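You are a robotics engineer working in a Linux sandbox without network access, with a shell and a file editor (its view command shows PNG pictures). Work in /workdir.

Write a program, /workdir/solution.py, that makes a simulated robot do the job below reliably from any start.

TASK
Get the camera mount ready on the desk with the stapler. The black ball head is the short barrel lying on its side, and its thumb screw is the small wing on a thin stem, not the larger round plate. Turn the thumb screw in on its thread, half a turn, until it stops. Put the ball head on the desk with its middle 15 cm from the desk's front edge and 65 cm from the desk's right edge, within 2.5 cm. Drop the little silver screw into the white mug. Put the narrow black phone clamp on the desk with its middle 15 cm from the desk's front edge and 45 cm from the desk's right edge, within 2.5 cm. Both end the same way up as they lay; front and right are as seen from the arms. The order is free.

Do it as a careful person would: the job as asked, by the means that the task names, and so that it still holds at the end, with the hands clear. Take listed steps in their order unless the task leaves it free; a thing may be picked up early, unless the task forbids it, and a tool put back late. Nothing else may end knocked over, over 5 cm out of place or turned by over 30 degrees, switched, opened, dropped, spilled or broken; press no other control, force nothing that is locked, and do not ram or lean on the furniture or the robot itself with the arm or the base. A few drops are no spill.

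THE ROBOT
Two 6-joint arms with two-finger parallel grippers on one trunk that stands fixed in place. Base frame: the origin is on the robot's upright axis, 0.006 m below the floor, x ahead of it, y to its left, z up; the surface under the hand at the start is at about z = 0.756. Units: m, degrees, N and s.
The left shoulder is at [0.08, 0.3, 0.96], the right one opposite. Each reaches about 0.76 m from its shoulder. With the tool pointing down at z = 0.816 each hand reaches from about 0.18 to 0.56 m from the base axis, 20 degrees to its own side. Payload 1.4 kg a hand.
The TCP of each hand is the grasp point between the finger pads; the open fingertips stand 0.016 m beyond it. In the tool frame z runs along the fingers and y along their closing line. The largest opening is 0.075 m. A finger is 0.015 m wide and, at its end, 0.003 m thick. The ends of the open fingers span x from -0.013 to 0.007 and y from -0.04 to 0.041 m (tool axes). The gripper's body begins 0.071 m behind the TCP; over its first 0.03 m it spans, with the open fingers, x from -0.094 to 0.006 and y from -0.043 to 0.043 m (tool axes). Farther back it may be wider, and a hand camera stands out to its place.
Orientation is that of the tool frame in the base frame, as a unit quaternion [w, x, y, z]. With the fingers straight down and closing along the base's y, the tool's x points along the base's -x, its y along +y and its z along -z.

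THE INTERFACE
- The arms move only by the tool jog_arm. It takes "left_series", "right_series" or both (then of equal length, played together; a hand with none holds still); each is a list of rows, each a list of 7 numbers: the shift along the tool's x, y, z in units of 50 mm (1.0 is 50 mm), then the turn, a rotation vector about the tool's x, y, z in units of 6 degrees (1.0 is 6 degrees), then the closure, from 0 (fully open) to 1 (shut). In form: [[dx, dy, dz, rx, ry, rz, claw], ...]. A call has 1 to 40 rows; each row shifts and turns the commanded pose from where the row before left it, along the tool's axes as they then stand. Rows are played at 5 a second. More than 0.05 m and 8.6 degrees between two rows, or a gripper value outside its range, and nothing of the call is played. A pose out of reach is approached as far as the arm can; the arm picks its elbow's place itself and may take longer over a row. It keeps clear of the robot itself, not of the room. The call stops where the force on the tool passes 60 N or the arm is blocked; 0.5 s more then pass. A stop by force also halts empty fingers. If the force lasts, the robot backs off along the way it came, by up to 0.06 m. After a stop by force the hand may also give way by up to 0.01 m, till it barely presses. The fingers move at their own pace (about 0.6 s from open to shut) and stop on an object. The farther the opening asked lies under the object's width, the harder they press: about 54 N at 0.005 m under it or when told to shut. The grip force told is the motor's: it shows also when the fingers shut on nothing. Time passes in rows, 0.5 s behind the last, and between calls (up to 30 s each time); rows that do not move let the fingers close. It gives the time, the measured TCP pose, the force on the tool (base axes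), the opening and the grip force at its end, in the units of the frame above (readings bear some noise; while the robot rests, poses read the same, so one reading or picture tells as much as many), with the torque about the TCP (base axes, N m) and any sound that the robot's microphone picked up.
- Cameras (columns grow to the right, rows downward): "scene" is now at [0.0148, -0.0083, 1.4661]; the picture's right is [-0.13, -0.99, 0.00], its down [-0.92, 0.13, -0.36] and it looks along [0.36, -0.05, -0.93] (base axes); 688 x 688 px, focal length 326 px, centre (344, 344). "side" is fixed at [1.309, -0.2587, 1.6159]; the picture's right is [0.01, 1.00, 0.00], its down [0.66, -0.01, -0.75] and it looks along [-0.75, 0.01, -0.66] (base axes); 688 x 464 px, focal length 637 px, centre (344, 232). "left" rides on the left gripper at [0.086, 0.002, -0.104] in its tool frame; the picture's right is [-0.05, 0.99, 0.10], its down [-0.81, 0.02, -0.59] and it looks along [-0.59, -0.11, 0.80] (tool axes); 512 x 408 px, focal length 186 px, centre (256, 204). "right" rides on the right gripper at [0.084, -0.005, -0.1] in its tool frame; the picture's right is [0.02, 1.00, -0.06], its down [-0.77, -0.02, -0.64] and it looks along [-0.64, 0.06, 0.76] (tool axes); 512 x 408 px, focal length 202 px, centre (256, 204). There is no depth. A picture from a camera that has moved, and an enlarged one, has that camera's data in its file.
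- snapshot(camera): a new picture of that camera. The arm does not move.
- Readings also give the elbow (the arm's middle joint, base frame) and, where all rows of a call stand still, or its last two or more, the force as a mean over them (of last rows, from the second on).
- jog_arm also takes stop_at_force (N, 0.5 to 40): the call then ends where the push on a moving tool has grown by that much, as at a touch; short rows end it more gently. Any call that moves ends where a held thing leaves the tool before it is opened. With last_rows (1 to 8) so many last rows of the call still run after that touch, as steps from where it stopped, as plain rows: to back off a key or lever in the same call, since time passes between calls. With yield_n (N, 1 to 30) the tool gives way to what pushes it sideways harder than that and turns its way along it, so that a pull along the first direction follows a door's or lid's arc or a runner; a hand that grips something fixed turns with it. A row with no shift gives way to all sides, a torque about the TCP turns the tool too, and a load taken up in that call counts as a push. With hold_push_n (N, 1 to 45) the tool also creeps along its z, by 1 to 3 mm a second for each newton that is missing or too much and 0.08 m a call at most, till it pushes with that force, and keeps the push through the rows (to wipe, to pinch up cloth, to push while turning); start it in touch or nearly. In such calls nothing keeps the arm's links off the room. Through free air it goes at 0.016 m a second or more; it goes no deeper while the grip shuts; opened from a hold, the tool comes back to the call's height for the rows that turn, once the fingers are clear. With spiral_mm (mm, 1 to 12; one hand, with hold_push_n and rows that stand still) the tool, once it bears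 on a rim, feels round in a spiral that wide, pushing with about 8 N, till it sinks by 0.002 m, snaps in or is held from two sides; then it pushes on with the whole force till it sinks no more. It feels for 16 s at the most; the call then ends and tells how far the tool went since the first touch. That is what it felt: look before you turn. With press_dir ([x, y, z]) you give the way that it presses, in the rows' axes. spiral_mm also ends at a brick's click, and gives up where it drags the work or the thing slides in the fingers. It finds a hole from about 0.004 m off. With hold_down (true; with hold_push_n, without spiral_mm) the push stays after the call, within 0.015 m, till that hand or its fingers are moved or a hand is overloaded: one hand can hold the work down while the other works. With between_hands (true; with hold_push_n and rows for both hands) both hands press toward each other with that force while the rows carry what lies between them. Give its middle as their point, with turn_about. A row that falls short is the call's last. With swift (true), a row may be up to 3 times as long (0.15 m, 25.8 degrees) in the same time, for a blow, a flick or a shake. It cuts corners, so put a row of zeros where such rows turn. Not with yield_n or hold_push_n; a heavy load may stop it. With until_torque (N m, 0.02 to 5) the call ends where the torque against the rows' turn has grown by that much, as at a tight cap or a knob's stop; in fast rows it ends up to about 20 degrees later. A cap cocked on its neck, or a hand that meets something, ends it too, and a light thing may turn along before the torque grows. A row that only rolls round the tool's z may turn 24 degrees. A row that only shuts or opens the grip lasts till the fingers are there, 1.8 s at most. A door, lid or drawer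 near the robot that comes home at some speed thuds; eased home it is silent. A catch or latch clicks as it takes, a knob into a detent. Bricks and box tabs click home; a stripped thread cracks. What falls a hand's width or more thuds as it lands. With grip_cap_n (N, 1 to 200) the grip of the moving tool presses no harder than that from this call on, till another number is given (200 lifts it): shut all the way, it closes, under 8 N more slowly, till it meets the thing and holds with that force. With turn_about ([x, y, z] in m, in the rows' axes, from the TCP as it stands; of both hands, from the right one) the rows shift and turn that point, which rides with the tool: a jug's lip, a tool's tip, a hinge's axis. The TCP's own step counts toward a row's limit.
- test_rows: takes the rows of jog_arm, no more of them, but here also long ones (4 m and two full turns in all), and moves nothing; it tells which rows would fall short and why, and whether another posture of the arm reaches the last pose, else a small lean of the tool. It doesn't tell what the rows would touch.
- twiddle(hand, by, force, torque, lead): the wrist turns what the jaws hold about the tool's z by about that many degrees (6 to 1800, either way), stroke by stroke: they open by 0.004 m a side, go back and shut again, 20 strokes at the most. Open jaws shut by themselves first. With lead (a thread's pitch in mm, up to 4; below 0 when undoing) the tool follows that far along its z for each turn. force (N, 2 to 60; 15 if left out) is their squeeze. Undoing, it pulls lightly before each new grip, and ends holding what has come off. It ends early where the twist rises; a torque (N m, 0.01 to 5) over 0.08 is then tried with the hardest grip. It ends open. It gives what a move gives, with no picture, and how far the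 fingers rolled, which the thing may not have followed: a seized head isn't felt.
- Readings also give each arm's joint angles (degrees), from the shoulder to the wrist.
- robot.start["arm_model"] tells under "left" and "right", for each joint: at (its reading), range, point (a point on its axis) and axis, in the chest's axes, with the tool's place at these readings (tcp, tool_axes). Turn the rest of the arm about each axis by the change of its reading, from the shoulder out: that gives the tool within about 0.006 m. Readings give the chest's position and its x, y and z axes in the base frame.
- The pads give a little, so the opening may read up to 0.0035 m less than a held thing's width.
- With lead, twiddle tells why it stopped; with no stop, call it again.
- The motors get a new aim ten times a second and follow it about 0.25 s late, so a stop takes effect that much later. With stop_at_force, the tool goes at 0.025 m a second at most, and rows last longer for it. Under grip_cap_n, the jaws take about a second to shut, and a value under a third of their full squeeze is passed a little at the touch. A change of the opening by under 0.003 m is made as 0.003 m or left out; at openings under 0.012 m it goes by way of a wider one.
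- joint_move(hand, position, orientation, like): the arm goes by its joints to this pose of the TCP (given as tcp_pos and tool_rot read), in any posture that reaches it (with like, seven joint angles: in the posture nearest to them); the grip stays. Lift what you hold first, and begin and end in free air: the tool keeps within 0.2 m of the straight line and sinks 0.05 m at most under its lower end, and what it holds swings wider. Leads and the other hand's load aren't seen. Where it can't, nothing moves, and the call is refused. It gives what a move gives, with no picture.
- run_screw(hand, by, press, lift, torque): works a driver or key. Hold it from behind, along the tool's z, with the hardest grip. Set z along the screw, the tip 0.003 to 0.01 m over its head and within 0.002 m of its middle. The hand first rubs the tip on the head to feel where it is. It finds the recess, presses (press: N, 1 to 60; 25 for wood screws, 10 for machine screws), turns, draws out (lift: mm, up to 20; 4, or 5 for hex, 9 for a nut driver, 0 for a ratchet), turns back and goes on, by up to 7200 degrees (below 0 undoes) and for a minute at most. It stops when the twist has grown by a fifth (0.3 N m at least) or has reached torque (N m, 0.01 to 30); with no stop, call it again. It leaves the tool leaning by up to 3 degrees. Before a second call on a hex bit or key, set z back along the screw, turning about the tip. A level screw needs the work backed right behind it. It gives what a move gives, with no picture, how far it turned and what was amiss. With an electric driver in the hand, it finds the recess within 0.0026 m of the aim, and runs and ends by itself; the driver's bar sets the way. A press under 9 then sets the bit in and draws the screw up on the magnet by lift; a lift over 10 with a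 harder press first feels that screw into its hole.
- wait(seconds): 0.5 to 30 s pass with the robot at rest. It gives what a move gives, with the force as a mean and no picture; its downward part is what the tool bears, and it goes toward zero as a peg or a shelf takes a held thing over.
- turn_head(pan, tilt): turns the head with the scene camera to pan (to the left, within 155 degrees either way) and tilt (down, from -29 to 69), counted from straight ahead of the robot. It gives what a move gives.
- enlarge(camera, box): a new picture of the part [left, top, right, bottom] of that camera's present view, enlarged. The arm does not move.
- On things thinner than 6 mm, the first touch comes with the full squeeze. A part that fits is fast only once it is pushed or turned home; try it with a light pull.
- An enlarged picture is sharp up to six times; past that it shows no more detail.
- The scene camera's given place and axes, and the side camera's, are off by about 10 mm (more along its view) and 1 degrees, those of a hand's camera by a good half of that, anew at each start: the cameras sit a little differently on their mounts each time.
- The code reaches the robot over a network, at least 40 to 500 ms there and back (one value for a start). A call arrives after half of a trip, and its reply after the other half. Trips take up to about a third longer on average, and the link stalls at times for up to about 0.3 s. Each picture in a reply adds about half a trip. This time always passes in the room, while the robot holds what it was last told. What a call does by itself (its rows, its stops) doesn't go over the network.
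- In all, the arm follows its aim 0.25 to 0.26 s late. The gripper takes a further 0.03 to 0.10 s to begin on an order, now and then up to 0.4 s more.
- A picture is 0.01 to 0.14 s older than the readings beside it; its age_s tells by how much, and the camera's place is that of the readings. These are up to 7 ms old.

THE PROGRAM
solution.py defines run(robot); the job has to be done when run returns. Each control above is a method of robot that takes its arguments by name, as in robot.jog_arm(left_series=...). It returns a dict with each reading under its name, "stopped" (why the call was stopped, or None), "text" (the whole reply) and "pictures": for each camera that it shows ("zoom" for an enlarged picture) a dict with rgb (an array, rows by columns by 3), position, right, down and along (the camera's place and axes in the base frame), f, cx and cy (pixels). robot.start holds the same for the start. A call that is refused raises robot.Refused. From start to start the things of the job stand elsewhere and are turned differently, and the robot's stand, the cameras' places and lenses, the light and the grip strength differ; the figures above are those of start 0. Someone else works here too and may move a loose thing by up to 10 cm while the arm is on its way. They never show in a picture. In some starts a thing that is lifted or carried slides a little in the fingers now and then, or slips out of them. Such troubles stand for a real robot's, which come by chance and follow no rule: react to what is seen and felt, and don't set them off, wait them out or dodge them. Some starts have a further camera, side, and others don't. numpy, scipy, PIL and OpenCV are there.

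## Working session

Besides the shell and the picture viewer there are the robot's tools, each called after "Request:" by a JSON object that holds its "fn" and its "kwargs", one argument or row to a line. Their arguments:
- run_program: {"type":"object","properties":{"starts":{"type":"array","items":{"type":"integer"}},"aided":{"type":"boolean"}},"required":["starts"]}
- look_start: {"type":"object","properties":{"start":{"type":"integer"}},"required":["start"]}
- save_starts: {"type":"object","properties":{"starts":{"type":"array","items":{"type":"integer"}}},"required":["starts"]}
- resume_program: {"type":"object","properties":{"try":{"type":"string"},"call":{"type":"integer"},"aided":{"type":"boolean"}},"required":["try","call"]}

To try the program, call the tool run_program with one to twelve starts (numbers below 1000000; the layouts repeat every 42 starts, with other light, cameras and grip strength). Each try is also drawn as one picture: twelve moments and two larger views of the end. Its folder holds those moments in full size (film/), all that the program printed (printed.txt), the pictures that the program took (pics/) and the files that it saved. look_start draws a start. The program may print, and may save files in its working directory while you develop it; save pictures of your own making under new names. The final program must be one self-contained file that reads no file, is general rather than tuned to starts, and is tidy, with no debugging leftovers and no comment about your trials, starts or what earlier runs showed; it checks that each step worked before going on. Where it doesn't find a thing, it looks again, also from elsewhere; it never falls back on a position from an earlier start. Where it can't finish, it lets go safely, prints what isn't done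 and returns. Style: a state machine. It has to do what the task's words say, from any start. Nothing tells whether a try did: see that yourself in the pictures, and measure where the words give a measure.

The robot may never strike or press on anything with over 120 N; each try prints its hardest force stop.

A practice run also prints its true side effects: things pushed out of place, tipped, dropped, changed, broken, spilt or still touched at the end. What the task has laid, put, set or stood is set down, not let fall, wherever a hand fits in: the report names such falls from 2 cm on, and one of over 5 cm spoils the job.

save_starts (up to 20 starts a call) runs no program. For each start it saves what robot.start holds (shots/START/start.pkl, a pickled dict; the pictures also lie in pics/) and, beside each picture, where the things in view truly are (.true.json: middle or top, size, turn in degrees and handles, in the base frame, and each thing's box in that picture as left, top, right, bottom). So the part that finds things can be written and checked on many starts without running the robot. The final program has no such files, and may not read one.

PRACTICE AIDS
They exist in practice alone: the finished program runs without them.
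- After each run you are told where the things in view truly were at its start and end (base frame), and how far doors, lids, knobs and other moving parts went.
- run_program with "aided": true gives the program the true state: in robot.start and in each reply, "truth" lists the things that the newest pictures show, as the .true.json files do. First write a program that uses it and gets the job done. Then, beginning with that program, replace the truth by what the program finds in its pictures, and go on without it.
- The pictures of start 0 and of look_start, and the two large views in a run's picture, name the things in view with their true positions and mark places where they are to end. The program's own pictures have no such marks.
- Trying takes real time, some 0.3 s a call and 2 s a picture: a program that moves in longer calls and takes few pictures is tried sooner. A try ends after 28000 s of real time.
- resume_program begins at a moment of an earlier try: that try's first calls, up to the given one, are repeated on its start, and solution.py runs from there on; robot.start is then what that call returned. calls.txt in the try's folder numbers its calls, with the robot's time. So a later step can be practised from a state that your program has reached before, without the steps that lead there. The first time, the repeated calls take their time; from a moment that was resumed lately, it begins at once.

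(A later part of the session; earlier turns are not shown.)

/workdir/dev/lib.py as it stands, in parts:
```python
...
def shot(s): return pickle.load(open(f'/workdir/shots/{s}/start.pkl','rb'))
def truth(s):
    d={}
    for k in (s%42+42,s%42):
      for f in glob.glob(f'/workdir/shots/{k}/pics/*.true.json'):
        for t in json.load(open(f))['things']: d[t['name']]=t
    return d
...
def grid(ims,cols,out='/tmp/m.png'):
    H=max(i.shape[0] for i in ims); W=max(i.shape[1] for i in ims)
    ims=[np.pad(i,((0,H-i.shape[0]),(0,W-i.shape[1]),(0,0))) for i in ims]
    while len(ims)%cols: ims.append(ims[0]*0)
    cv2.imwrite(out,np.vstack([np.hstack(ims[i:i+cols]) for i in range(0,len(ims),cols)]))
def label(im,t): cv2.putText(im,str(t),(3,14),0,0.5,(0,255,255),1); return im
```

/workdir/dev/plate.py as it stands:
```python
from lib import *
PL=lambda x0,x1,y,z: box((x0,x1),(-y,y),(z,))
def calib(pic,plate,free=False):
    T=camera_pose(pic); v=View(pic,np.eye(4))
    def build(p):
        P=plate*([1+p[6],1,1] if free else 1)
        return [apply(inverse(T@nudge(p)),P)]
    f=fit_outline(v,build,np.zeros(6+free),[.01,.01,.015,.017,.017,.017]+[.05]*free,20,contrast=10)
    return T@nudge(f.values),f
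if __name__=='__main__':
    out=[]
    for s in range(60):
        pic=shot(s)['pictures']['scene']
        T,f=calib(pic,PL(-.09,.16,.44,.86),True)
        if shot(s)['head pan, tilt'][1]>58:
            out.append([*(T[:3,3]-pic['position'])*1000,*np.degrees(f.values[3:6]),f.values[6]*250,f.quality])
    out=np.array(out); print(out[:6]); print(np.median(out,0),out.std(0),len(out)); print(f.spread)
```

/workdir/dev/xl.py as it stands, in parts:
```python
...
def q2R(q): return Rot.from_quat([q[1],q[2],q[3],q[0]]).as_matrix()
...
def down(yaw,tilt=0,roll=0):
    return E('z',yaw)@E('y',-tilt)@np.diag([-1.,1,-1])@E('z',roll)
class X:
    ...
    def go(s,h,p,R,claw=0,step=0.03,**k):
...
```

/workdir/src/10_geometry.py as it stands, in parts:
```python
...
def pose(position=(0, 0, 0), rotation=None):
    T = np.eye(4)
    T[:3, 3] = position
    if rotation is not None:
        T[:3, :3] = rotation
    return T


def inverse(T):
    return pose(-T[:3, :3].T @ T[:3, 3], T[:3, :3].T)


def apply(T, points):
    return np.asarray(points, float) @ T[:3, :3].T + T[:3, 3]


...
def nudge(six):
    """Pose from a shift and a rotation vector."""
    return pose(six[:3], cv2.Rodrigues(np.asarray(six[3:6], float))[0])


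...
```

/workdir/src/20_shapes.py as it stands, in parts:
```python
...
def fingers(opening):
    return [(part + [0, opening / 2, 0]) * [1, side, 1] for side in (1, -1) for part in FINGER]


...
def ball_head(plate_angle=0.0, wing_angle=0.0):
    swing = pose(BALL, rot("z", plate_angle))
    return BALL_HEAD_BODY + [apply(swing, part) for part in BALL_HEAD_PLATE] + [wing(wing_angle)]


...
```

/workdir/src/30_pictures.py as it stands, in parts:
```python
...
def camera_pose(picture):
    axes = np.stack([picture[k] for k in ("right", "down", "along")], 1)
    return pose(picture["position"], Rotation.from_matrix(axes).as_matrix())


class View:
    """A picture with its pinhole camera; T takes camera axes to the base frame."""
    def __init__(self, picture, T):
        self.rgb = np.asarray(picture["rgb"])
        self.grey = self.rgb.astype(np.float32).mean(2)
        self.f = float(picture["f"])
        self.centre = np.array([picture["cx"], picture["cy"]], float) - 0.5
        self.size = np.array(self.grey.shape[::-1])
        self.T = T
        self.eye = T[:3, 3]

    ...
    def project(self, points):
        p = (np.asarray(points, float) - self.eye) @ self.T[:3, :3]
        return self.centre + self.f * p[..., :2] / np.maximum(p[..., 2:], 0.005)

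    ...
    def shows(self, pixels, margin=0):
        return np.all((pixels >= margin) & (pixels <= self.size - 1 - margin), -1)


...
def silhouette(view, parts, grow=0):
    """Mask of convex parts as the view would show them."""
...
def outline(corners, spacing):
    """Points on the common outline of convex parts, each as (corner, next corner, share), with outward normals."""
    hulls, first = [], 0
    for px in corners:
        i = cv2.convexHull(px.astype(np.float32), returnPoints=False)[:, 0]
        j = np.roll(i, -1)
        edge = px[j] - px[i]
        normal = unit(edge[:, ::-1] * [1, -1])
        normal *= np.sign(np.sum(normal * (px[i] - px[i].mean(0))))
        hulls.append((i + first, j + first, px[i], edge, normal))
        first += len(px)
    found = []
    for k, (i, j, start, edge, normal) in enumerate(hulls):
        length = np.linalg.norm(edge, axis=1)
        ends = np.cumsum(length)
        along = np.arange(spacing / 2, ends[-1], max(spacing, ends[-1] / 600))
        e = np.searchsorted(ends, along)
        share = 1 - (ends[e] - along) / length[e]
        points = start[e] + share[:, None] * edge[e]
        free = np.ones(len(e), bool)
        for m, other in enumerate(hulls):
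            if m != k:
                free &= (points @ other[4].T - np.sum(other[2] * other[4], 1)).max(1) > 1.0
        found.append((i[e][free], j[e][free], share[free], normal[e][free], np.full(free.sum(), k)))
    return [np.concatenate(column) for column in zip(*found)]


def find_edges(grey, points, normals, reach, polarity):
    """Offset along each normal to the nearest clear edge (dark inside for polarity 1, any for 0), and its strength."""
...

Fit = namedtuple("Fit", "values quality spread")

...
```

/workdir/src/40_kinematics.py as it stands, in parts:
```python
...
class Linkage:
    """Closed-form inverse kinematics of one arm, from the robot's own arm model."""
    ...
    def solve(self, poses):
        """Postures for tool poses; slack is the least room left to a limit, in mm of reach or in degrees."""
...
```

Request:
{"fn": "run_program", "kwargs": {
  "starts": [0,2],
  "aided": true
}}

```text
start 0: the program ran to its end; ended at 26 s after 28 calls; force stops 0; side effects: none; picture: runs/009_start0/film.png
truly, at the start (base frame, m): camera ball head middle [0.367, 0.11, 0.773], turned -73.0 degrees; ball head thumb screw middle [0.361, 0.138, 0.773], turned to 0.0 degrees (shut 0.0, open 180.0); front right desk top [0.449, -0.069, 0.756], turned -90.0 degrees; furniture screw middle [0.351, -0.174, 0.762], turned 146.0 degrees; mug middle [0.467, -0.337, 0.801], turned -85.0 degrees; phone clamp middle [0.59, -0.169, 0.769], turned 137.0 degrees; ball head camera plate middle [0.395, 0.098, 0.773], turned to -0.0 degrees (shut 0.0, open 120.0); clamp jaw middle [0.564, -0.197, 0.767], slid to -0.0 (shut 0.0, open 0.032); stapler arm middle [0.638, 0.214, 0.798], turned to 0.0 degrees (shut 0.0, open 7.0); staple magazine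 middle [0.637, 0.217, 0.777], turned to -0.0 degrees (shut 0.0, open 6.0); stapler middle [0.637, 0.215, 0.769], turned -76.0 degrees; phone stand cradle middle [0.706, 0.101, 0.793], turned to 0.0 degrees (shut 0.0, open 50.0); phone stand middle [0.702, 0.099, 0.766], turned -87.0 degrees
truly, at the end (base frame, m): camera ball head middle [0.367, 0.11, 0.773], turned -73.0 degrees; ball head thumb screw middle [0.361, 0.138, 0.773], turned to 0.0 degrees (shut 0.0, open 180.0); front right desk top [0.449, -0.069, 0.756], turned -90.0 degrees; furniture screw middle [0.351, -0.174, 0.762], turned 146.0 degrees; mug middle [0.467, -0.337, 0.801], turned -85.0 degrees; phone clamp middle [0.59, -0.169, 0.769], turned 137.0 degrees; ball head camera plate middle [0.395, 0.098, 0.773], turned to -0.0 degrees (shut 0.0, open 120.0); clamp jaw middle [0.564, -0.197, 0.767], slid to -0.0 (shut 0.0, open 0.032); stapler arm middle [0.638, 0.214, 0.798], turned to 0.0 degrees (shut 0.0, open 7.0); staple magazine middle [0.637, 0.217, 0.777], turned to -0.0 degrees (shut 0.0, open 6.0); stapler middle [0.637, 0.215, 0.769], turned -76.0 degrees; phone stand cradle middle [0.706, 0.101, 0.793], turned to 0.0 degrees (shut 0.0, open 50.0); phone stand middle [0.702, 0.099, 0.766], turned -87.0 degrees
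truly, parts that move: ball head thumb screw turns from 0 (shut) to 180 (open) degrees: 0 at the start, 0 to 0 on the way, 0 at the end; ball head camera plate turns from 0 (shut) to 120 (open) degrees: -0 at the start, -0 to -0 on the way, -0 at the end; clamp jaw slides from 0 (shut) to 32 (open) mm: -0 at the start, -0 to -0 on the way, -0 at the end; stapler arm turns from 0 (shut) to 7 (open) degrees: 0 at the start, 0 to 0 on the way, 0 at the end; staple magazine turns from 0 (shut) to 6 (open) degrees: -0 at the start, -0 to -0 on the way, -0 at the end; phone stand cradle turns from 0 (shut) to 50 (open) degrees: 0 at the start, 0 to 0 on the way, 0 at the end
: [0.449, -0.069, 0.756], 'size': [1.16, 0.56], 'yaw': -90.0}, {'name': 'furniture screw', 'centre': [0.351, -0.174, 0.762], 'size': [0.013, 0.012, 0.012], 'yaw': 146.0, 'tilt': 11, 'foot_top_z': [0.754, 0.769]}, {'name': 'mug', 'centre': [0.467, -0.337, 0.801], 'size': [0.111, 0.075, 0.091], 'yaw': -85.0, 'tilt': 0, 'foot_top_z': [0.756, 0.847], 'handles': [[0.472, -0.389, 0.809]]}, {'name': 'phone clamp', 'centre': [0.59, -0.169, 0.769], 'size': [0.034, 0.059, 0.027], 'yaw': 137.0, 'tilt': 0, 'foot_top_z': [0.756, 0.782]}, {'name': 'ball head camera plate', 'centre': [0.395, 0.098, 0.773], 'moves': 'turns', 'axis': [0.0, 0.0, 1.0], 'pivot': [0.389, 0.117, 0.773], 'now': -0.0, 'shut_open': [0.0, 120.0]}, {'name': 'clamp jaw', 'centre': [0.564, -0.197, 0.767], 'handles': [[0.561, -0.2, 0.774]], 'moves': 'slides', 'axis': [-0.68, -0.73, 0.0], 'now': -0.0, 'shut_open': [0.0, 0.032]}, {'name': 'staple magazine', 'centre': [0.637, 0.217, 0.777], 'moves': 'turns', 'axis': [0.97, 0.24, 0.0], 'pivot': [0.626, 0.261, 0.776], 'now': -0.0, 'shut_open': [0.0, 6.0]}, {'name': 'stapler arm', 'centre': [0.638, 0.214, 0.798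], 'handles': [[0.646, 0.18, 0.806]], 'moves': 'turns', 'axis': [0.97, 0.24, 0.0], 'pivot': [0.626, 0.261, 0.776], 'now': 0.0, 'shut_open': [0.0, 7.0]}, {'name': 'stapler', 'centre': [0.637, 0.215, 0.769], 'size': [0.117, 0.032, 0.026], 'yaw': -76.0, 'tilt': 0, 'foot_top_z': [0.756, 0.782]}, {'name': 'phone stand', 'centre': [0.702, 0.099, 0.766], 'size': [0.057, 0.057, 0.021], 'yaw': -87.0, 'tilt': 0, 'foot_top_z': [0.756, 0.777]}, {'name': 'phone stand cradle', 'centre': [0.706, 0.101, 0.793], 'handles': [[0.71, 0.099, 0.814]], 'moves': 'turns', 'axis': [-0.06, 1.0, 0.0], 'pivot': [0.702, 0.099, 0.776], 'now': 0.0, 'shut_open': [0.0, 50.0]}], 'pictures': {}}
[0.3996, 0.2217, 1.0037] time_s: 22.9
left_tcp_pos: [0.3996, 0.2217, 1.0037]
left_tool_rot: [0.004, 0.169, 0.986, -0.001]
left_wrist_force: [-1.4, 0.4, -1.8]
left_torque: [-0.04, -0.02, 0.01]
left_gripper_width: 0.0
left_finger_force: 39.7
left_joint angles: [13.7, 27.8, 0.0, 64.4, 87.4, 89.9, -5.8]
left_elbow: [0.1988, 0.266, 1.194]
left hand out of reach, approached as far as the arm can: row 5 (row 5: joint 4 at its end (1 is at the shoulder); short by 0.044 m and 0.0 degrees)
right_tcp_pos: [0.3935, -0.2992, 0.8841]
still [0.3997, 0.2217, 1.0037] [-1.6, -0.3, -1.4] None 23.9
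dz 0.05 [0.4026, 0.221, 0.9566] [4.9, -1.5, 1.8] None 24.7
dz 0.05 [0.4046, 0.2196, 0.9131] [-2.5, 1.8, 1.0] None 25.5

start 2: the program ran to its end; ended at 27 s after 28 calls; force stops 0; side effects: none; picture: runs/009_start2/film.png
truly, at the start (base frame, m): camera ball head middle [0.458, 0.128, 0.763], turned -89.0 degrees; ball head thumb screw middle [0.46, 0.156, 0.763], turned to 0.0 degrees (shut 0.0, open 180.0); front right desk top [0.454, -0.085, 0.746], turned -89.0 degrees; furniture screw middle [0.397, -0.037, 0.752], turned -10.0 degrees; mug middle [0.547, -0.024, 0.793], turned -67.0 degrees; phone clamp middle [0.693, -0.259, 0.759], turned -108.0 degrees; ball head camera plate middle [0.482, 0.109, 0.763], turned to -0.0 degrees (shut 0.0, open 120.0); stapler arm middle [0.633, 0.202, 0.788], turned to 0.0 degrees (shut 0.0, open 7.0); staple magazine middle [0.634, 0.206, 0.767], turned to -0.0 degrees (shut 0.0, open 6.0); stapler middle [0.633, 0.204, 0.759], turned -100.0 degrees; clamp jaw middle [0.729, -0.271, 0.757], slid to -0.0 (shut 0.0, open 0.032); phone stand cradle middle [0.725, 0.166, 0.783], turned to 0.0 degrees (shut 0.0, open 50.0); phone stand middle [0.721, 0.163, 0.756], turned -81.0 degrees
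truly, at the end (base frame, m): camera ball head middle [0.458, 0.128, 0.763], turned -89.0 degrees; ball head thumb screw middle [0.46, 0.156, 0.763], turned to 0.0 degrees (shut 0.0, open 180.0); front right desk top [0.454, -0.085, 0.746], turned -89.0 degrees; furniture screw middle [0.397, -0.037, 0.752], turned -10.0 degrees; mug middle [0.547, -0.024, 0.793], turned -67.0 degrees; phone clamp middle [0.693, -0.259, 0.759], turned -108.0 degrees; ball head camera plate middle [0.482, 0.109, 0.763], turned to -0.0 degrees (shut 0.0, open 120.0); stapler arm middle [0.633, 0.202, 0.788], turned to 0.0 degrees (shut 0.0, open 7.0); staple magazine middle [0.634, 0.206, 0.767], turned to -0.0 degrees (shut 0.0, open 6.0); stapler middle [0.633, 0.204, 0.759], turned -100.0 degrees; phone stand cradle middle [0.725, 0.166, 0.783], turned to 0.0 degrees (shut 0.0, open 50.0); clamp jaw middle [0.729, -0.271, 0.757], slid to -0.0 (shut 0.0, open 0.032); phone stand middle [0.721, 0.163, 0.756], turned -81.0 degrees
truly, parts that move: ball head thumb screw turns from 0 (shut) to 180 (open) degrees: 0 at the start, 0 to 0 on the way, 0 at the end; ball head camera plate turns from 0 (shut) to 120 (open) degrees: -0 at the start, -0 to -0 on the way, -0 at the end; stapler arm turns from 0 (shut) to 7 (open) degrees: 0 at the start, 0 to 0 on the way, 0 at the end; staple magazine turns from 0 (shut) to 6 (open) degrees: -0 at the start, -0 to -0 on the way, -0 at the end; clamp jaw slides from 0 (shut) to 32 (open) mm: -0 at the start, -0 to -0 on the way, -0 at the end; phone stand cradle turns from 0 (shut) to 50 (open) degrees: 0 at the start, 0 to 0 on the way, 0 at the end
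4, -0.085, 0.746], 'size': [1.16, 0.56], 'yaw': -89.0}, {'name': 'furniture screw', 'centre': [0.397, -0.037, 0.752], 'size': [0.013, 0.012, 0.012], 'yaw': -10.0, 'tilt': 11, 'foot_top_z': [0.744, 0.759]}, {'name': 'mug', 'centre': [0.547, -0.024, 0.793], 'size': [0.116, 0.078, 0.095], 'yaw': -67.0, 'tilt': 0, 'foot_top_z': [0.746, 0.841], 'handles': [[0.568, -0.073, 0.801]]}, {'name': 'phone clamp', 'centre': [0.693, -0.259, 0.759], 'size': [0.034, 0.059, 0.027], 'yaw': -108.0, 'tilt': 0, 'foot_top_z': [0.746, 0.772]}, {'name': 'ball head camera plate', 'centre': [0.482, 0.109, 0.763], 'moves': 'turns', 'axis': [0.0, 0.0, 1.0], 'pivot': [0.482, 0.128, 0.763], 'now': -0.0, 'shut_open': [0.0, 120.0]}, {'name': 'stapler arm', 'centre': [0.633, 0.202, 0.788], 'handles': [[0.627, 0.168, 0.796]], 'moves': 'turns', 'axis': [0.99, -0.17, 0.0], 'pivot': [0.641, 0.251, 0.766], 'now': 0.0, 'shut_open': [0.0, 7.0]}, {'name': 'staple magazine', 'centre': [0.634, 0.206, 0.767], 'moves': 'turns', 'axis': [0.99, -0.17, 0.0], 'pivot': [0.641, 0.251, 0.766], 'now': -0.0, 'shut_open': [0.0, 6.0]}, {'name': 'stapler', 'centre': [0.633, 0.204, 0.759], 'size': [0.117, 0.032, 0.026], 'yaw': -100.0, 'tilt': 0, 'foot_top_z': [0.746, 0.772]}, {'name': 'phone stand', 'centre': [0.721, 0.163, 0.756], 'size': [0.057, 0.057, 0.021], 'yaw': -81.0, 'tilt': 0, 'foot_top_z': [0.746, 0.767]}, {'name': 'phone stand cradle', 'centre': [0.725, 0.166, 0.783], 'handles': [[0.73, 0.165, 0.804]], 'moves': 'turns', 'axis': [-0.16, 0.99, 0.0], 'pivot': [0.721, 0.163, 0.766], 'now': 0.0, 'shut_open': [0.0, 50.0]}, {'name': 'clamp jaw', 'centre': [0.729, -0.271, 0.757], 'handles': [[0.734, -0.272, 0.764]], 'moves': 'slides', 'axis': [0.95, -0.3, 0.0], 'now': -0.0, 'shut_open': [0.0, 0.032]}], 'pictures': {}}
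[0.4026, 0.2224, 1.0065] time_s: 23.9
left_tcp_pos: [0.4026, 0.2224, 1.0065]
left_tool_rot: [0.014, 0.171, 0.985, -0.003]
left_wrist_force: [-0.9, -0.4, -0.4]
left_torque: [-0.06, -0.1, -0.02]
left_gripper_width: 0.0
left_finger_force: 41.0
left_joint angles: [13.4, 27.3, 0.0, 64.2, 86.7, 89.7, -6.3]
left_elbow: [0.197, 0.2669, 1.195]
left hand out of reach, approached as far as the arm can: row 5 (row 5: joint 4 at its end (1 is at the shoulder); short by 0.031 m and 0.0 degrees)
right_tcp_pos: [0.3975, -0.3035, 0.8848
still [0.4026, 0.2223, 1.0065] [-0.5, -0.4, -1.0] None 24.9
dz 0.05 [0.4002, 0.2227, 0.9565] [8.1, -1.8, 2.0] None 25.7
dz 0.05 [0.4026, 0.2208, 0.9123] [0.6, 0.0, 1.4] None 26.5
```

```bash
cd /workdir && cat > solution.py <<'EOF'
import sys; sys.path.insert(0,'/workdir/dev')
from xl import *
import xl
xl.print=lambda *a: None
def run(robot):
    x=X(robot); h='left'; rng=np.random.default_rng(0); out=[]
    p,R=x.cmd[h]; x.go(h,[.36,.3,.98],down(0,10))
    for c,R in (([.36,.3,.9],down(0,10)),([.6,.45,.93],down(15,35,40))):
        x.go(h,c,R,1)
        for k in range(6):
            d=rng.normal(size=6); p0,R0=x.cmd[h]; p1=np.array(c)+d[:3]*.012; R1=R@Rot.from_rotvec(d[3:]*.03).as_matrix()
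            rv=Rot.from_matrix(R0.T@R1).as_rotvec()
            for t in (.25,.5,.7,.85,.95,1):
                r=x.go(h,p0+(p1-p0)*t,R0@Rot.from_rotvec(rv*t).as_matrix(),1)
                out.append((*x.cmd[h],{k:v for k,v in r.items() if k.startswith(h)}))
    pickle.dump((robot.start['arm_model'],robot.start['chest position'],out),open('log.pkl','wb'))
EOF
python -c "
import pickle,numpy as np
st=pickle.load(open('shots/0/start.pkl','rb'))
for k,v in st['arm_model']['left'].items():
  if k not in('at','range','point','axis'): print(k,v)
print(list(st.keys()))
"
```

```text
slides [False, False, False, False, False, False, False]
tcp [0.396, 0.2977, -0.0753]
tool_axes [[-1.0, 0.0077, 0.003], [0.0076, 0.9999, -0.0068], [-0.0031, -0.0068, -1.0]]
['stopped', 'text', 'time_s', 'left_tcp_pos', 'left_tool_rot', 'left_wrist_force', 'left_torque', 'left_gripper_width', 'left_finger_force', 'left_joint angles', 'left_elbow', 'right_tcp_pos', 'right_tool_rot', 'right_wrist_force', 'right_torque', 'right_gripper_width', 'right_finger_force', 'right_joint angles', 'right_elbow', 'chest position', 'chest axes', 'head pan, tilt', 'pictures', 'arm_model']
```

Request:
{"fn": "run_program", "kwargs": {
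  "starts": [2],
  "aided": true
}}

```text
start 2: the program ran to its end; ended at 65 s after 75 calls; force stops 0; side effects: none; picture: runs/010_start2/film.png
truly, at the start (base frame, m): camera ball head middle [0.458, 0.128, 0.763], turned -89.0 degrees; front right desk top [0.454, -0.085, 0.746], turned -89.0 degrees; furniture screw middle [0.397, -0.037, 0.752], turned -10.0 degrees; mug middle [0.547, -0.023, 0.79], turned -67.0 degrees; phone clamp middle [0.693, -0.259, 0.759], turned -108.0 degrees; ball head camera plate middle [0.482, 0.109, 0.763], turned to -0.0 degrees (shut 0.0, open 120.0)
truly, at the end (base frame, m): camera ball head middle [0.458, 0.128, 0.763], turned -89.0 degrees; front right desk top [0.454, -0.085, 0.746], turned -89.0 degrees; furniture screw middle [0.397, -0.037, 0.752], turned -10.0 degrees; mug middle [0.547, -0.023, 0.79], turned -67.0 degrees; phone clamp middle [0.693, -0.259, 0.759], turned -108.0 degrees; stapler arm middle [0.633, 0.202, 0.788], turned to 0.0 degrees (shut 0.0, open 7.0); staple magazine middle [0.634, 0.206, 0.767], turned to -0.0 degrees (shut 0.0, open 6.0); stapler middle [0.633, 0.204, 0.759], turned -100.0 degrees; phone stand cradle middle [0.725, 0.166, 0.783], turned to 0.0 degrees (shut 0.0, open 50.0); phone stand middle [0.721, 0.163, 0.756], turned -81.0 degrees; ball head camera plate middle [0.482, 0.109, 0.763], turned to -0.0 degrees (shut 0.0, open 120.0)
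truly, parts that move: ball head camera plate turns from 0 (shut) to 120 (open) degrees: -0 at the start, -0 to -0 on the way, -0 at the end; stapler arm turns from 0 (shut) to 7 (open) degrees: 0 at the start, 0 to 0 on the way, 0 at the end; staple magazine turns from 0 (shut) to 6 (open) degrees: -0 at the start, -0 to -0 on the way, -0 at the end; phone stand cradle turns from 0 (shut) to 50 (open) degrees: 0 at the start, 0 to 0 on the way, 0 at the end
```

```bash
cd /workdir/dev && cat > t6.py <<'EOF'
from lib import *
from xl import q2R
am,ch,out=pickle.load(open('../runs/010_start2/log.pkl','rb')); m=am['left']; LK=Linkage(m,np.array(ch))
def fk(q):
    T=np.eye(4); ax=[];pt=[]
    for p,a,d in zip(np.array(m['point'])+ch,np.array(m['axis']),np.radians(np.array(q)-m['at'])):
        if not a.any(): continue
        ax.append(T[:3,:3]@a); pt.append(apply(T,p)); T=T@pose(p)@nudge([0,0,0,*(a*d)])@pose(-p)
    T=T@pose(np.array(m['tcp'])+ch,np.array(m['tool_axes']).T)
    return T,np.vstack([np.cross(ax,T[:3,3]-np.array(pt)).T,np.array(ax).T])
prev=None
for i,(p,R,r) in enumerate(out):
    q=np.array(r['left_joint angles']); T,J=fk(q); Tr=pose(r['left_tcp_pos'],q2R(r['left_tool_rot']))
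    e=np.r_[p-Tr[:3,3],Rotation.from_matrix(R@Tr[:3,:3].T).as_rotvec()]
    if prev is not None and (i<19 or 42<=i<60): print(i,'lead',np.round(np.degrees(np.linalg.solve(J,e)),2),'moved',np.round(np.delete(q-prev,2),1),'err',np.round(e[:3]*1000,1))
    prev=q
    if i%24==0: P=LK.solve(Tr[None]); print('   fk',np.round(gap(T,Tr),4),q,P.angles,P.elbow,r['left_elbow'])
EOF
python t6.py
```

```text
   fk [0.0001 0.0341] [  0.    8.9   0.  111.7  49.1  90.1   0. ] [[-0.0139 10.3266  0.1166 -0.0033]] [[0.1207 0.2999 1.2206]] [0.1209, 0.3, 1.2211]
1 lead [ 0.07 -0.44  0.36 -0.17 -0.18 -0.12] moved [0.1 0.  0.  0.1 0.  0. ] err [-0.8 -0.8  0.6]
2 lead [ 0.11 -0.6   0.25 -0.09 -0.21 -0.21] moved [ 0.   0.   0.   0.   0.  -0.1] err [-0.4 -1.   1.9]
3 lead [ 0.15 -0.74  0.17  0.   -0.23 -0.26] moved [0.  0.  0.  0.  0.  0.1] err [-0.2 -1.2  2.9]
4 lead [-0.03 -0.86  0.13  0.07 -0.26 -0.27] moved [0.2 0.  0.  0.  0.  0. ] err [-0.2 -0.4  3.7]
5 lead [ 0.01 -0.91  0.09 -0.   -0.26 -0.27] moved [0.  0.  0.  0.2 0.  0. ] err [ 0.4 -0.6  4.1]
6 lead [ 0.01 -0.04 -0.05 -0.31  0.19 -0.34] moved [-0.4  0.1  0.  -0.7  0.  -0.2] err [1.6 0.8 0.5]
7 lead [-0.27  0.48 -0.33 -0.13  0.18 -0.2 ] moved [ 0.1  0.4  0.  -0.8  0.6 -0.2] err [ 1.9  2.1 -1. ]
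8 lead [-0.18  0.33 -0.47 -0.35  0.42 -0.1 ] moved [-0.4  1.   0.  -0.5  0.2 -0.3] err [3.7 2.3 0.3]
9 lead [-0.19  0.37 -0.55 -0.43  0.3  -0.22] moved [-0.1  0.5 -0.1 -0.4  0.5  0.1] err [4.5 2.1 0.5]
10 lead [-0.18  0.2  -0.18 -0.66  0.41 -0.26] moved [-0.2  0.5 -0.3 -0.3  0.1 -0.1] err [ 3.5  2.4 -0.2]
11 lead [-0.14  0.    0.02 -0.77  0.31 -0.06] moved [-0.1  0.4 -0.2 -0.1  0.1 -0.1] err [ 3.1  1.8 -0. ]
12 lead [ 0.02 -1.14  0.55 -0.24  0.21  0.02] moved [ 0.4 -0.8  2.3 -1.1  0.1  0.5] err [-0.7  0.5  3.4]
13 lead [-0.05 -0.81  0.14  0.11 -0.03 -0.01] moved [ 0.5 -2.5  3.2 -1.   0.1  0.6] err [-0.2  0.2  3.3]
14 lead [-0.19 -0.91  0.22  0.03 -0.11  0.07] moved [ 0.6 -1.5  2.1 -0.5  0.   0.5] err [-0.2  0.6  3.3]
15 lead [ 0.16 -0.96  0.43 -0.2   0.02  0.14] moved [ 0.  -1.3  1.5 -0.1 -0.2  0.4] err [-0.4 -0.8  2.6]
16 lead [ 0.28 -0.86  0.48 -0.34 -0.07  0.1 ] moved [ 0.1 -1.   1.   0.   0.   0.2] err [-0.2 -1.6  1.9]
17 lead [ 0.06 -0.79  0.37 -0.08 -0.15  0.03] moved [ 0.3 -0.4  0.6 -0.3  0.   0.3] err [-0.8 -0.7  1.9]
18 lead [-0.36  0.2  -0.64  0.7  -0.3  -0.27] moved [-0.8  0.3 -1.3  0.  -0.9 -1.2] err [0.5 1.1 1.7]
   fk [0.0005 0.0697] [ -2.8   9.2   0.  113.1  46.8  88.1  -3.2] [[ 2.8435 10.9339 -1.9657  3.2312]] [[0.1223 0.303  1.2203]] [0.122, 0.3028, 1.2211]
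42 lead [-0.15  1.11 -0.79  0.76 -0.16 -0.32] moved [ 0.2  0.3 -2.9  1.1  1.   0. ] err [-0.3  1.2 -6.9]
43 lead [ 0.03  0.92 -1.04  0.73  0.11 -0.18] moved [ 0.1  2.8 -3.8  1.9  1.4  0. ] err [ 0.8  0.3 -3.5]
44 lead [ 0.2   1.   -1.19  0.83  0.32 -0.14] moved [ 0.1  2.  -3.2  1.5  1.   0. ] err [ 1.1 -0.8 -3.5]
45 lead [ 0.18  0.91 -1.06  0.66  0.32 -0.04] moved [ 0.2  1.7 -2.8  1.4  0.9  0. ] err [ 1.1 -0.7 -3.2]
46 lead [ 0.18  0.7  -0.4   0.39  0.34 -0.06] moved [ 0.1  1.4 -2.6  1.2  0.7  0. ] err [-0.1 -0.9 -4.8]
47 lead [ 0.09  1.43 -1.81  1.2   0.21 -0.06] moved [0.1 0.  0.1 0.  0.2 0. ] err [ 1.2 -0.  -4.6]
48 lead [-0.14  0.55 -0.18 -0.12 -0.17 -0.02] moved [ 0.   0.4 -0.6 -0.1  0.1  0.4] err [ 0.6  1.1 -4. ]
   fk [0.0002 0.135 ] [-12.2  49.2   0.   49.8  46.6  93.5 -40.5] [[12.1632 34.3428  3.6195 40.5395]] [[0.275  0.3462 1.1321]] [0.2751, 0.3462, 1.132]
49 lead [-0.1  -0.03  0.19  0.   -0.05  0.18] moved [-0.2  0.3  0.4 -1.3 -0.2  0.2] err [-0.9  0.6 -1. ]
50 lead [-0.19 -0.38  0.37 -0.19 -0.22  0.08] moved [-0.1  0.   0.6 -0.8  0.   0.3] err [-0.7  1.2  1.7]
51 lead [-0.28 -0.64  0.87 -0.8  -0.35  0.07] moved [ 0.   0.   0.1 -0.2  0.   0.2] err [-0.2  1.8  2.1]
52 lead [-0.31 -0.69  0.08  0.03 -0.43  0.19] moved [-0.1  0.   0.9 -1.3  0.   0.1] err [-0.6  1.8  5.9]
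53 lead [-0.35 -0.75  0.21 -0.18 -0.48  0.26] moved [0. 0. 0. 0. 0. 0.] err [-0.3  2.1  6.1]
54 lead [-0.23 -0.94  0.06 -0.26 -0.18  0.39] moved [-0.4 -2.7  5.1 -1.6 -1.4  0.3] err [0.7 1.7 9. ]
55 lead [-0.27 -1.    0.52 -0.5  -0.46  0.1 ] moved [-0.2 -2.8  4.3 -1.6 -0.9  0.6] err [0.1 1.4 6.9]
56 lead [-0.29 -0.93  0.4  -0.57 -0.6   0.32] moved [-0.2 -2.4  3.9 -1.4 -0.7  0. ] err [0.8 1.1 7. ]
57 lead [-0.24 -0.88  0.63 -0.86 -0.29  0.2 ] moved [-0.3 -1.6  2.3 -0.7 -1.1  0.3] err [0.7 1.6 5.7]
58 lead [-0.36 -0.68  0.15 -0.44 -0.72  0.21] moved [ 0.  -1.1  1.8 -0.8  0.1  0.1] err [1.  1.5 5.8]
59 lead [-0.19 -0.7  -0.04 -0.15 -0.15  0.38] moved [-0.2 -0.5  1.  -0.5 -0.8  0. ] err [0.6 1.3 6.9]
```

```bash
cd /workdir/dev && cat t3.py joint.py | head -90
```

```text
from joint import *
from xl import q2R
from plate import calib
S=(0,2,3,4,5,6,7,10,11,12,18,36)
bn='r0 s1 r1 s2 r2 s3 r3 s4 r4 rb sc wc hc sp t0 t1 t2 rp rs sw w0 w1 ww wh rws'.split()
b0=np.array([15.5,-29,17.3,-24,16.8,11,16.3,16,14,10.5,31.5,4,11,23,-22,-28,-36,16,3,2,25,35,2.7,9,2.5])
def head(s,plate=0):
    r0,s1,r1,s2,r2,s3,r3,s4,r4,rb,sc,wc,hc,sp,t0,t1,t2,rp,rs,sw,w0,w1,ww,wh,rws=s/1000
    a=np.radians(np.arange(-80,81,20))
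    P=pose((sp,0,0),rot('z',plate)); e=.001
    return [lathe(0,(0,0,0),[(-.0315,r0),(s1,r1),(s2,r1)]),lathe(0,(0,0,0),[(s2,r2),(s3,r3),(s4,r4)]),
      lathe(0,(sp,0,0),zip(rb*np.sin(a),rb*np.cos(a))),
      np.vstack([box((s4,),(-.008,.008),(-.011,.011)),box((s4,),(0,),(-r4,r4)),box((sc,),(-wc,wc),(-hc,hc))]),
      apply(P,lathe(1,(0,0,0),[(0,rs),(t1,rs)],12)),apply(P,lathe(1,(0,0,0),[(t0,.005),(t1,rp),(t2,rp)])),
      lathe(1,(sw,0,0),[(0.01,rws),(w0+.001,rws)],12),
      np.vstack([box((sw-ww+e*(k!=0),sw+ww-e*(k!=0)),(w0+e*(k!=1),w1-e*(k!=1)),(-wh+e*(k!=2),wh-e*(k!=2))) for k in range(3)])]
cn='x1 hb wb a0 ha wa j0 hj wj'.split()
c0=np.array([47,10,17,-20,27,17,37,23,17.])
def clamp(s):
    x1,hb,wb,a0,ha,wa,j0,hj,wj=s/1000
    return [box((-.0295,x1),(-wb,wb),(0,hb)),box((-.0295,a0),(-wa,wa),(0,ha)),box((j0,x1),(-wj,wj),(0,hj))]
if __name__=='__main__':
  items=[]; citems=[]; meta=[]
  for s in S:
    L=pickle.load(open(f'/workdir/runs/007_start{s}/log.pkl','rb'))
    for tag,cam,pic,r,T in L:
        if tag=='scene0_62': Tc,_=calib(pic,BASE_PLATE)
        if tag not in('hand','camera ball head','phone clamp'): continue
        hid=None
        if tag=='hand':
            tool=pose(r['left_tcp_pos'],q2R(r['left_tool_rot'])); v=View(pic,inverse(tool)@camera_pose(pic)); w=r['left_gripper_width']
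            f=fit_outline(v,lambda p:[apply(nudge(p),q) for q in fingers(w)],np.zeros(6),[.005]*3+[.01]*3,30)
            v=View(pic,tool@inverse(nudge(f.values))@v.T); hid=silhouette(v,[apply(tool,q) for q in fingers(w)],5)
        else: v=View(pic,Tc)
        t=T['phone clamp' if tag=='phone clamp' else 'camera ball head']
        sp=np.array([.008]*3+[.07]*3 if tag=='hand' else [.005]*3+[.01]*3)
        if tag=='phone clamp':
            if s in(5,10): continue
            B=pose([*t['centre'][:2],t['foot_top_z'][0]],rot('z',t['yaw']+90))
            build=lambda p,sh,B=B:[apply(B@nudge(p),q) for q in clamp(sh)]
            f=fit_outline(v,lambda p:build(p,c0),np.zeros(6),sp,25,hid); citems.append([v,build,f.values,sp,hid]); continue
        B=pose(t['centre'],rot('z',t['yaw']+90)); pl=T.get('ball head camera plate',{'now':0})['now']
        if not v.shows(v.project(B[:3,3]),60) or s==36 and tag=='hand': continue
        build=lambda p,sh,B=B,pl=pl:[apply(B@nudge(p),q) for q in head(sh,pl)]
        f=fit_outline(v,lambda p:build(p,b0),np.zeros(6),sp,30,hid)
        if f.quality>.3: items.append([v,build,f.values,sp,hid]); meta.append((s,tag))
  sp=np.ones(len(b0))*2; sp[bn.index('sp')]=.1
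  sh,e=joint(items,b0,sp); print(dict(zip(bn,np.round(sh,1).tolist())))
  ch,e=joint(citems,c0,np.ones(len(c0))*2); print(dict(zip(cn,np.round(ch,1).tolist())))
  for m,i in zip(meta,items): print(m,(i[2]*[1e3,1e3,1e3,57,57,57]).round(1))
  def crop(i,sh,k):
      im=draw(i[0],i[1](i[2],sh),k=k); u=(i[0].project(np.vstack(i[1](i[2],sh)).mean(0))*k).astype(int)
      return np.pad(im,((250,250),(250,250),(0,0)))[u[1]:u[1]+500,u[0]:u[0]+500]
  grid([crop(i,sh,2) for i in items[1::5]][:6]+[crop(i,ch,3) for i in citems[:3]],3)
from lib import *
def joint(items,shape,sspread,widths=(8,6,4,3,3,3,3)):
    """items: [view, build(p,shape), p, spread, hidden]"""
    shape=np.array(shape,float); s0=shape.copy(); sspread=np.array(sspread,float); ns=len(shape)
    for width in widths:
        Hs=np.eye(ns); gs=(s0-shape)/sspread; keep=[]; res=[]
        for it in items:
            view,build,p,spread,hidden=it; grey=cv2.GaussianBlur(view.grey,(0,0),.9)
            corners=[view.project(q) for q in build(p,shape)]
            i,j,sh,n,_=outline(corners,3.); flat=np.vstack(corners); P=flat[i]+sh[:,None]*(flat[j]-flat[i])
            seen=view.shows(P,3)
            if hidden is not None: seen[seen]=~hidden[P[seen,1].astype(int),P[seen,0].astype(int)]
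            i,j,sh,n,P=i[seen],j[seen],sh[seen,None],n[seen],P[seen]
            off,st=find_edges(grey,P,n,width,1)
            x=np.r_[p,shape]; sp=np.r_[spread,sspread]; k0=len(p); J=np.zeros((len(P),len(x)))
            for k,step in enumerate(np.diag(sp*1e-3)):
                y=x+step; mv=(view.project(np.vstack(build(y[:k0],y[k0:])))-flat)/1e-3
                J[:,k]=np.sum((mv[i]+sh*(mv[j]-mv[i]))*n,1)
            w=np.clip(st/6-.5,0,1)/(1+(off/(width/3))**2)/4
            H=J.T@(J*w[:,None]); g=J.T@(w*off); A=np.linalg.inv(H[:k0,:k0]+np.eye(k0)); B=H[:k0,k0:]; g0=g[:k0]-p/spread
            Hs+=H[k0:,k0:]-B.T@A@B; gs+=g[k0:]-B.T@A@g0; keep.append((A,B,g0)); res.append(np.mean((abs(off)<1)&(st>6)))
        ds=np.linalg.solve(Hs,gs); shape+=ds*sspread
        for it,(A,B,g0) in zip(items,keep): it[2]=it[2]+A@(g0-B@ds)*it[3]
    print('inl',np.round(res,2)); 
    return shape,np.sqrt(np.diag(np.linalg.inv(Hs)))*sspread
```

```bash
cd /workdir && python - <<'EOF'
s=open('src/30_pictures.py').read()
a=s.index('Fit = namedtuple')
s=s[:a]+'''Fit = namedtuple("Fit", "values quality covariance")


def fit_outline(view, build, start, spread, reach, hidden=None, polarity=1, contrast=6.0, prior=None):
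    """Moves the values of build(values) -> convex parts until their outline lies on the picture's edges.

    spread (standard deviations, or a covariance) tells how far the values may lie from prior (or start);
    reach is in pixels. The quality is the share of the visible outline that ends on an edge.
    """
    values = np.array(start, float)
    root = np.diag(spread) if np.ndim(spread) == 1 else np.linalg.cholesky(spread)
    prior = values.copy() if prior is None else np.array(prior, float)
    for width in np.concatenate([np.geomspace(max(reach, 3), 3, 7), [3, 3, 3]]):
        corners = [view.project(part) for part in build(values)]
        i, j, share, normals = outline(corners, 3.0)
        flat = np.vstack(corners)
        points = flat[i] + share[:, None] * (flat[j] - flat[i])
        seen = view.shows(points, 3)
        if hidden is not None:
            seen[seen] = ~hidden[points[seen, 1].astype(int), points[seen, 0].astype(int)]
        if seen.sum() < 12:
            return Fit(values, 0.0, root @ root.T)
        i, j, share, normals, points = i[seen], j[seen], share[seen, None], normals[seen], points[seen]
        offset, strength = find_edges(view.smooth, points, normals, width, polarity)
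        J = np.empty((len(points), len(values)))
        for k, step in enumerate(root.T * 1e-3):
            move = (view.project(np.vstack(build(values + step))) - flat) / 1e-3
            J[:, k] = np.sum((move[i] + share * (move[j] - move[i])) * normals, 1)
        trust = np.clip(strength / contrast - 0.5, 0, 1) / (2.0 + width / 3) ** 2
        change = np.zeros(len(values))
        for _ in range(4):
            weight = trust / (1 + ((offset - J @ change) / (width / 3)) ** 2)
            H = J.T @ (J * weight[:, None]) + np.eye(len(values))
            change = np.linalg.solve(H, J.T @ (weight * offset) + np.linalg.solve(root, prior - values))
        values = values + root @ change
    on_edge = (np.abs(offset - J @ change) < 1.8) & (strength > contrast)
    return Fit(values, float(on_edge.mean()), root @ np.linalg.solve(H, root.T))


'''
s=s.replace("normal[e][free], np.full(free.sum(), k)))","normal[e][free]))")
s=s.replace("        self.f = float(","        self.smooth = cv2.GaussianBlur(self.grey, (0, 0), 0.9)\n        self.f = float(")
open('src/30_pictures.py','w').write(s)
s=open('dev/lib.py').read().replace("i,j,sh,n,_=outline","i,j,sh,n=outline"); open('dev/lib.py','w').write(s)
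EOF
cd dev && cat > t7.py <<'EOF'
from lib import *
from xl import q2R
def FK(m,ch,q):
    T=np.eye(4); ax=[];pt=[]
    for p,a,d in zip(np.array(m['point'])+ch,np.array(m['axis']),np.radians(np.array(q)-m['at'])):
        if not a.any(): continue
        ax.append(T[:3,:3]@a); pt.append(apply(T,p)); T=T@pose(p)@nudge([0,0,0,*(a*d)])@pose(-p)
    T=T@pose(np.array(m['tcp'])+ch,np.array(m['tool_axes']).T)
    return T,np.vstack([np.cross(ax,T[:3,3]-np.array(pt)).T,np.array(ax).T])
for s in (0,2,3,4,5,6,7,10,11,18):
    L=pickle.load(open(f'/workdir/runs/007_start{s}/log.pkl','rb')); st=shot(s)
    H=[x for x in L if x[0]=='hand']; m=np.zeros(6); C=np.diag([.005]*3+[.01]*3)**2
    for tag,cam,pic,r,T in H:
        tool=pose(r['left_tcp_pos'],q2R(r['left_tool_rot'])); v=View(pic,inverse(tool)@camera_pose(pic)); w=r['left_gripper_width']; M=v.T
        f=fit_outline(View(pic,np.eye(4)),lambda p:[apply(inverse(M@nudge(p)),q) for q in fingers(w)],m,C,30); m,C=f.values,f.covariance
    for tag,cam,pic,r,T in H:
        tool=pose(r['left_tcp_pos'],q2R(r['left_tool_rot'])); w=r['left_gripper_width']
        v=View(pic,inverse(tool)@camera_pose(pic)@nudge(m)); hid=silhouette(v,fingers(w),5)
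        t=T['camera ball head']; B=pose(t['centre'],rot('z',t['yaw']+90)); parts=[apply(B,q) for q in ball_head(T.get('ball head camera plate',{'now':0})['now'])]
        true=lambda b:pose(tool[:3,3]+b[:3],nudge(b)[:3,:3]@tool[:3,:3])
        f=fit_outline(v,lambda b:[apply(inverse(true(b)),q) for q in parts],np.zeros(6),[.008]*3+[.06]*3,35,hid)
        _,J=FK(st['arm_model']['left'],np.array(st['chest position']),r['left_joint angles'])
        S=rot('z',-r['left_joint angles'][0]).T
        print(s,'q%.2f'%f.quality,'p',(S@f.values[:3]*1e3).round(1),'r',np.degrees(S@f.values[3:]).round(1),'dq',np.degrees(np.linalg.solve(J,f.values)).round(1),np.round(r['left_joint angles']).astype(int))
print((np.sqrt(np.diag(f.covariance))*[1e3,1e3,1e3,57,57,57]).round(1))
EOF
python t7.py
```

```text
0 q0.87 p [-0.4 -3.6  1.3] r [ 0.2 -1.8  0.4] dq [ 0.5 -1.9  2.8 -2.7  0.2  0.9] [32 44  0 88 48 90  0]
0 q0.87 p [ 0.6 -3.5  1.2] r [2.3 0.2 0.7] dq [ 1.5 -0.2 -0.4  0.8  2.2  2.2] [ 22  37   0 102  41  90  65]
0 q0.92 p [ 0.  -1.4 -0.1] r [-1.3 -1.8  1. ] dq [-0.4 -1.5  2.2 -2.6 -1.4  0.6] [ 40  40   0  97  44  91 -51]
2 q0.95 p [-2.5  5.8 -0.7] r [0.2 2.4 1.1] dq [-0.7  2.8 -4.9  4.5  0.2  0.4] [23 62  0 50 67 90  0]
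2 q0.88 p [-0.8  4.5 -4. ] r [-2.2  3.2  1.2] dq [-1.4  3.3 -4.6  4.5 -2.2 -0.3] [15 50  0 75 55 90 66]
2 q0.89 p [-5.3  9.4 -2.7] r [-1.3  1.1  1. ] dq [-1.7  0.2  0.2  0.7 -1.3 -0.6] [ 30  54   0  68  59  90 -52]
3 q0.94 p [-19.6  -7.4  -4.9] r [-0.6  3.9 -2.6] dq [ 0.6 -8.2 17.6 -5.5 -1.  -1.8] [32 76  0 19 73 90  0]
3 q0.94 p [-5.8  6.3 -6.5] r [ 0.6  3.1 -1. ] dq [-0.5  2.6 -3.9  4.4  0.4 -1.6] [25 56  0 60 54 89 67]
3 q0.93 p [-8.1 12.9 -6.2] r [-1.6  3.3 -1.1] dq [-2.   1.9 -2.7  4.  -2.1 -2.8] [ 39  61   0  51  58  91 -53]
4 q0.97 p [ 4.6 -6.5 -0.2] r [ 0.7 -4.4  0.2] dq [ 1.2 -3.   4.3 -5.7  0.7  1.4] [53 38  0 95 47 90  0]
4 q0.87 p [ 5.5 -5.3 -1.2] r [ 1.6 -2.2  1.1] dq [ 1.5 -0.9  1.3 -2.6  1.6  2.7] [ 42  32   0 108  41  90  64]
4 q0.96 p [ 5.5 -4.9  0.8] r [ 2.4 -4.4  2. ] dq [ 1.6 -2.3  3.4 -5.5  2.4  3.6] [ 62  34   0 104  42  90 -50]
5 q0.95 p [-1.3 -7.8  1.5] r [-0.4 -2.2 -2.6] dq [ 0.4 -5.4 11.3 -8.1 -1.6 -1.6] [25 72  0 36 37 90  0]
5 q0.00 p [0. 0. 0.] r [0. 0. 0.] dq [-0.  0.  0.  0.  0. -0.] [18 61  0 63 24 86 69]
5 q0.00 p [0. 0. 0.] r [0. 0. 0.] dq [-0.  0.  0.  0.  0. -0.] [ 31  64   0  55  28  93 -54]
6 q0.87 p [-1.9  2.5 -3.1] r [ 3.1  0.7 -2.9] dq [ 0.5  0.7 -0.8  0.8  1.8 -3.4] [37 73  0 32 51 90  0]
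6 q0.93 p [-1.7  1.1 -7. ] r [ 3.3  0.6 -3.1] dq [ 0.6  1.2 -1.5  1.1  2.1 -3.6] [30 59  0 63 36 88 68]
6 q0.88 p [ 1.6  4.7 -0.2] r [ 3.8  0.3 -2.1] dq [ 0.5  0.6 -0.5  0.1  2.8 -3. ] [ 43  63   0  55  40  92 -54]
7 q0.89 p [-3.   1.3 -1.3] r [ 0.  -0.  -0.8] dq [-0.1 -0.5  1.1 -0.7  0.  -0.9] [34 36  0 96 47 90  0]
7 q0.92 p [-0.8  2.6 -2.8] r [-1.6  1.1 -0.4] dq [-1.1  1.3 -0.8  0.7 -1.6 -1.5] [ 23  30   0 109  42  90  64]
7 q0.94 p [-4.   4.3 -3.5] r [-2.6 -0.1 -0.5] dq [-1.8 -0.6  1.6 -1.  -2.5 -2.3] [ 43  32   0 104  44  90 -50]
10 q0.97 p [-12.    2.4 -12.8] r [ 0.3  4.6 -0.9] dq [ -0.3  13.5 -26.5  17.6  -0.4  -1.1] [26 71  0 18 53 90  0]
10 q0.93 p [-0.2  1.4 -9.8] r [1.6 3.8 0.1] dq [ 0.3  4.1 -7.5  7.2  1.5 -0.6] [19 52  0 56 35 86 69]
10 q0.98 p [-5.   8.1 -8.7] r [ 1.2  2.8 -0.5] dq [-0.6  1.8 -2.4  3.4  0.3 -1.6] [ 32  56   0  48  39  94 -55]
11 q0.98 p [-4.1  5.7 -1.2] r [ 0.4  0.8 -2.1] dq [-0.7 -4.1  8.2 -3.4 -1.3 -2.5] [33 70  0 17 56 90  0]
11 q0.99 p [-2.3  0.8 -1.3] r [ 0.7  1.3 -1.5] dq [-0.1  1.2 -2.8  3.  -0.3 -1.8] [26 51  0 56 38 86 69]
11 q0.98 p [-4.2  4.4 -2.3] r [ 0.4  0.7 -2.1] dq [-0.6 -1.3  2.8 -0.9 -1.2 -2.5] [ 39  56   0  47  43  94 -54]
18 q0.14 p [5.8 1.2 5.1] r [0.2 0.6 2. ] dq [ -0.2   8.7 -18.6  10.5   0.3   1.8] [43 74  0 26 77 90  0]
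18 q0.84 p [-0.7  6.6 -3.9] r [3.6 2.8 0.1] dq [ 0.5  3.2 -5.6  5.2  3.7  0.5] [36 57  0 63 59 90 67]
18 q0.92 p [-4.6 13.   1.6] r [3.3 0.4 0.6] dq [-0.4 -0.8  1.6 -0.5  3.3  0.1] [ 50  62   0  54  64  90 -53]
[0.7 0.9 0.6 1.4 1.1 0.5]
```

```bash
cd /workdir/dev && cat > t8.py <<'EOF'
from lib import *
from plate import calib
ims=[]
for s in (0,3,4,10,11,36):
    L=pickle.load(open(f'/workdir/runs/007_start{s}/log.pkl','rb'))
    pic=[x for x in L if x[0]=='scene0_62'][0][2]; T,f=calib(pic,SHOULDER_PLATE); v=View(pic,T); dk=truth(s)['front right desk']
    D=pose(dk['top'],rot('z',dk['yaw']+90))@pose((-.29,-.6,0))
    x,y=np.meshgrid(np.arange(.8,-.15,-.002),np.arange(1.35,-.15,-.002),indexing='ij')
    px=v.project(apply(D,np.stack([x,y,0*x],-1))).astype(np.float32)
    im=cv2.remap(v.rgb[...,::-1].copy(),px[...,0],px[...,1],cv2.INTER_CUBIC)
    for a in(0,.6):
      for b in(0,1.2): cv2.circle(im,(round((1.35-b)/.002),round((.8-a)/.002)),4,(0,0,255),1)
    ims.append(label(im,f'{s} f={pic["f"]:.0f} q={f.quality:.2f}'))
grid(ims,2)
EOF
python t8.py
```

```text
(no output)
```

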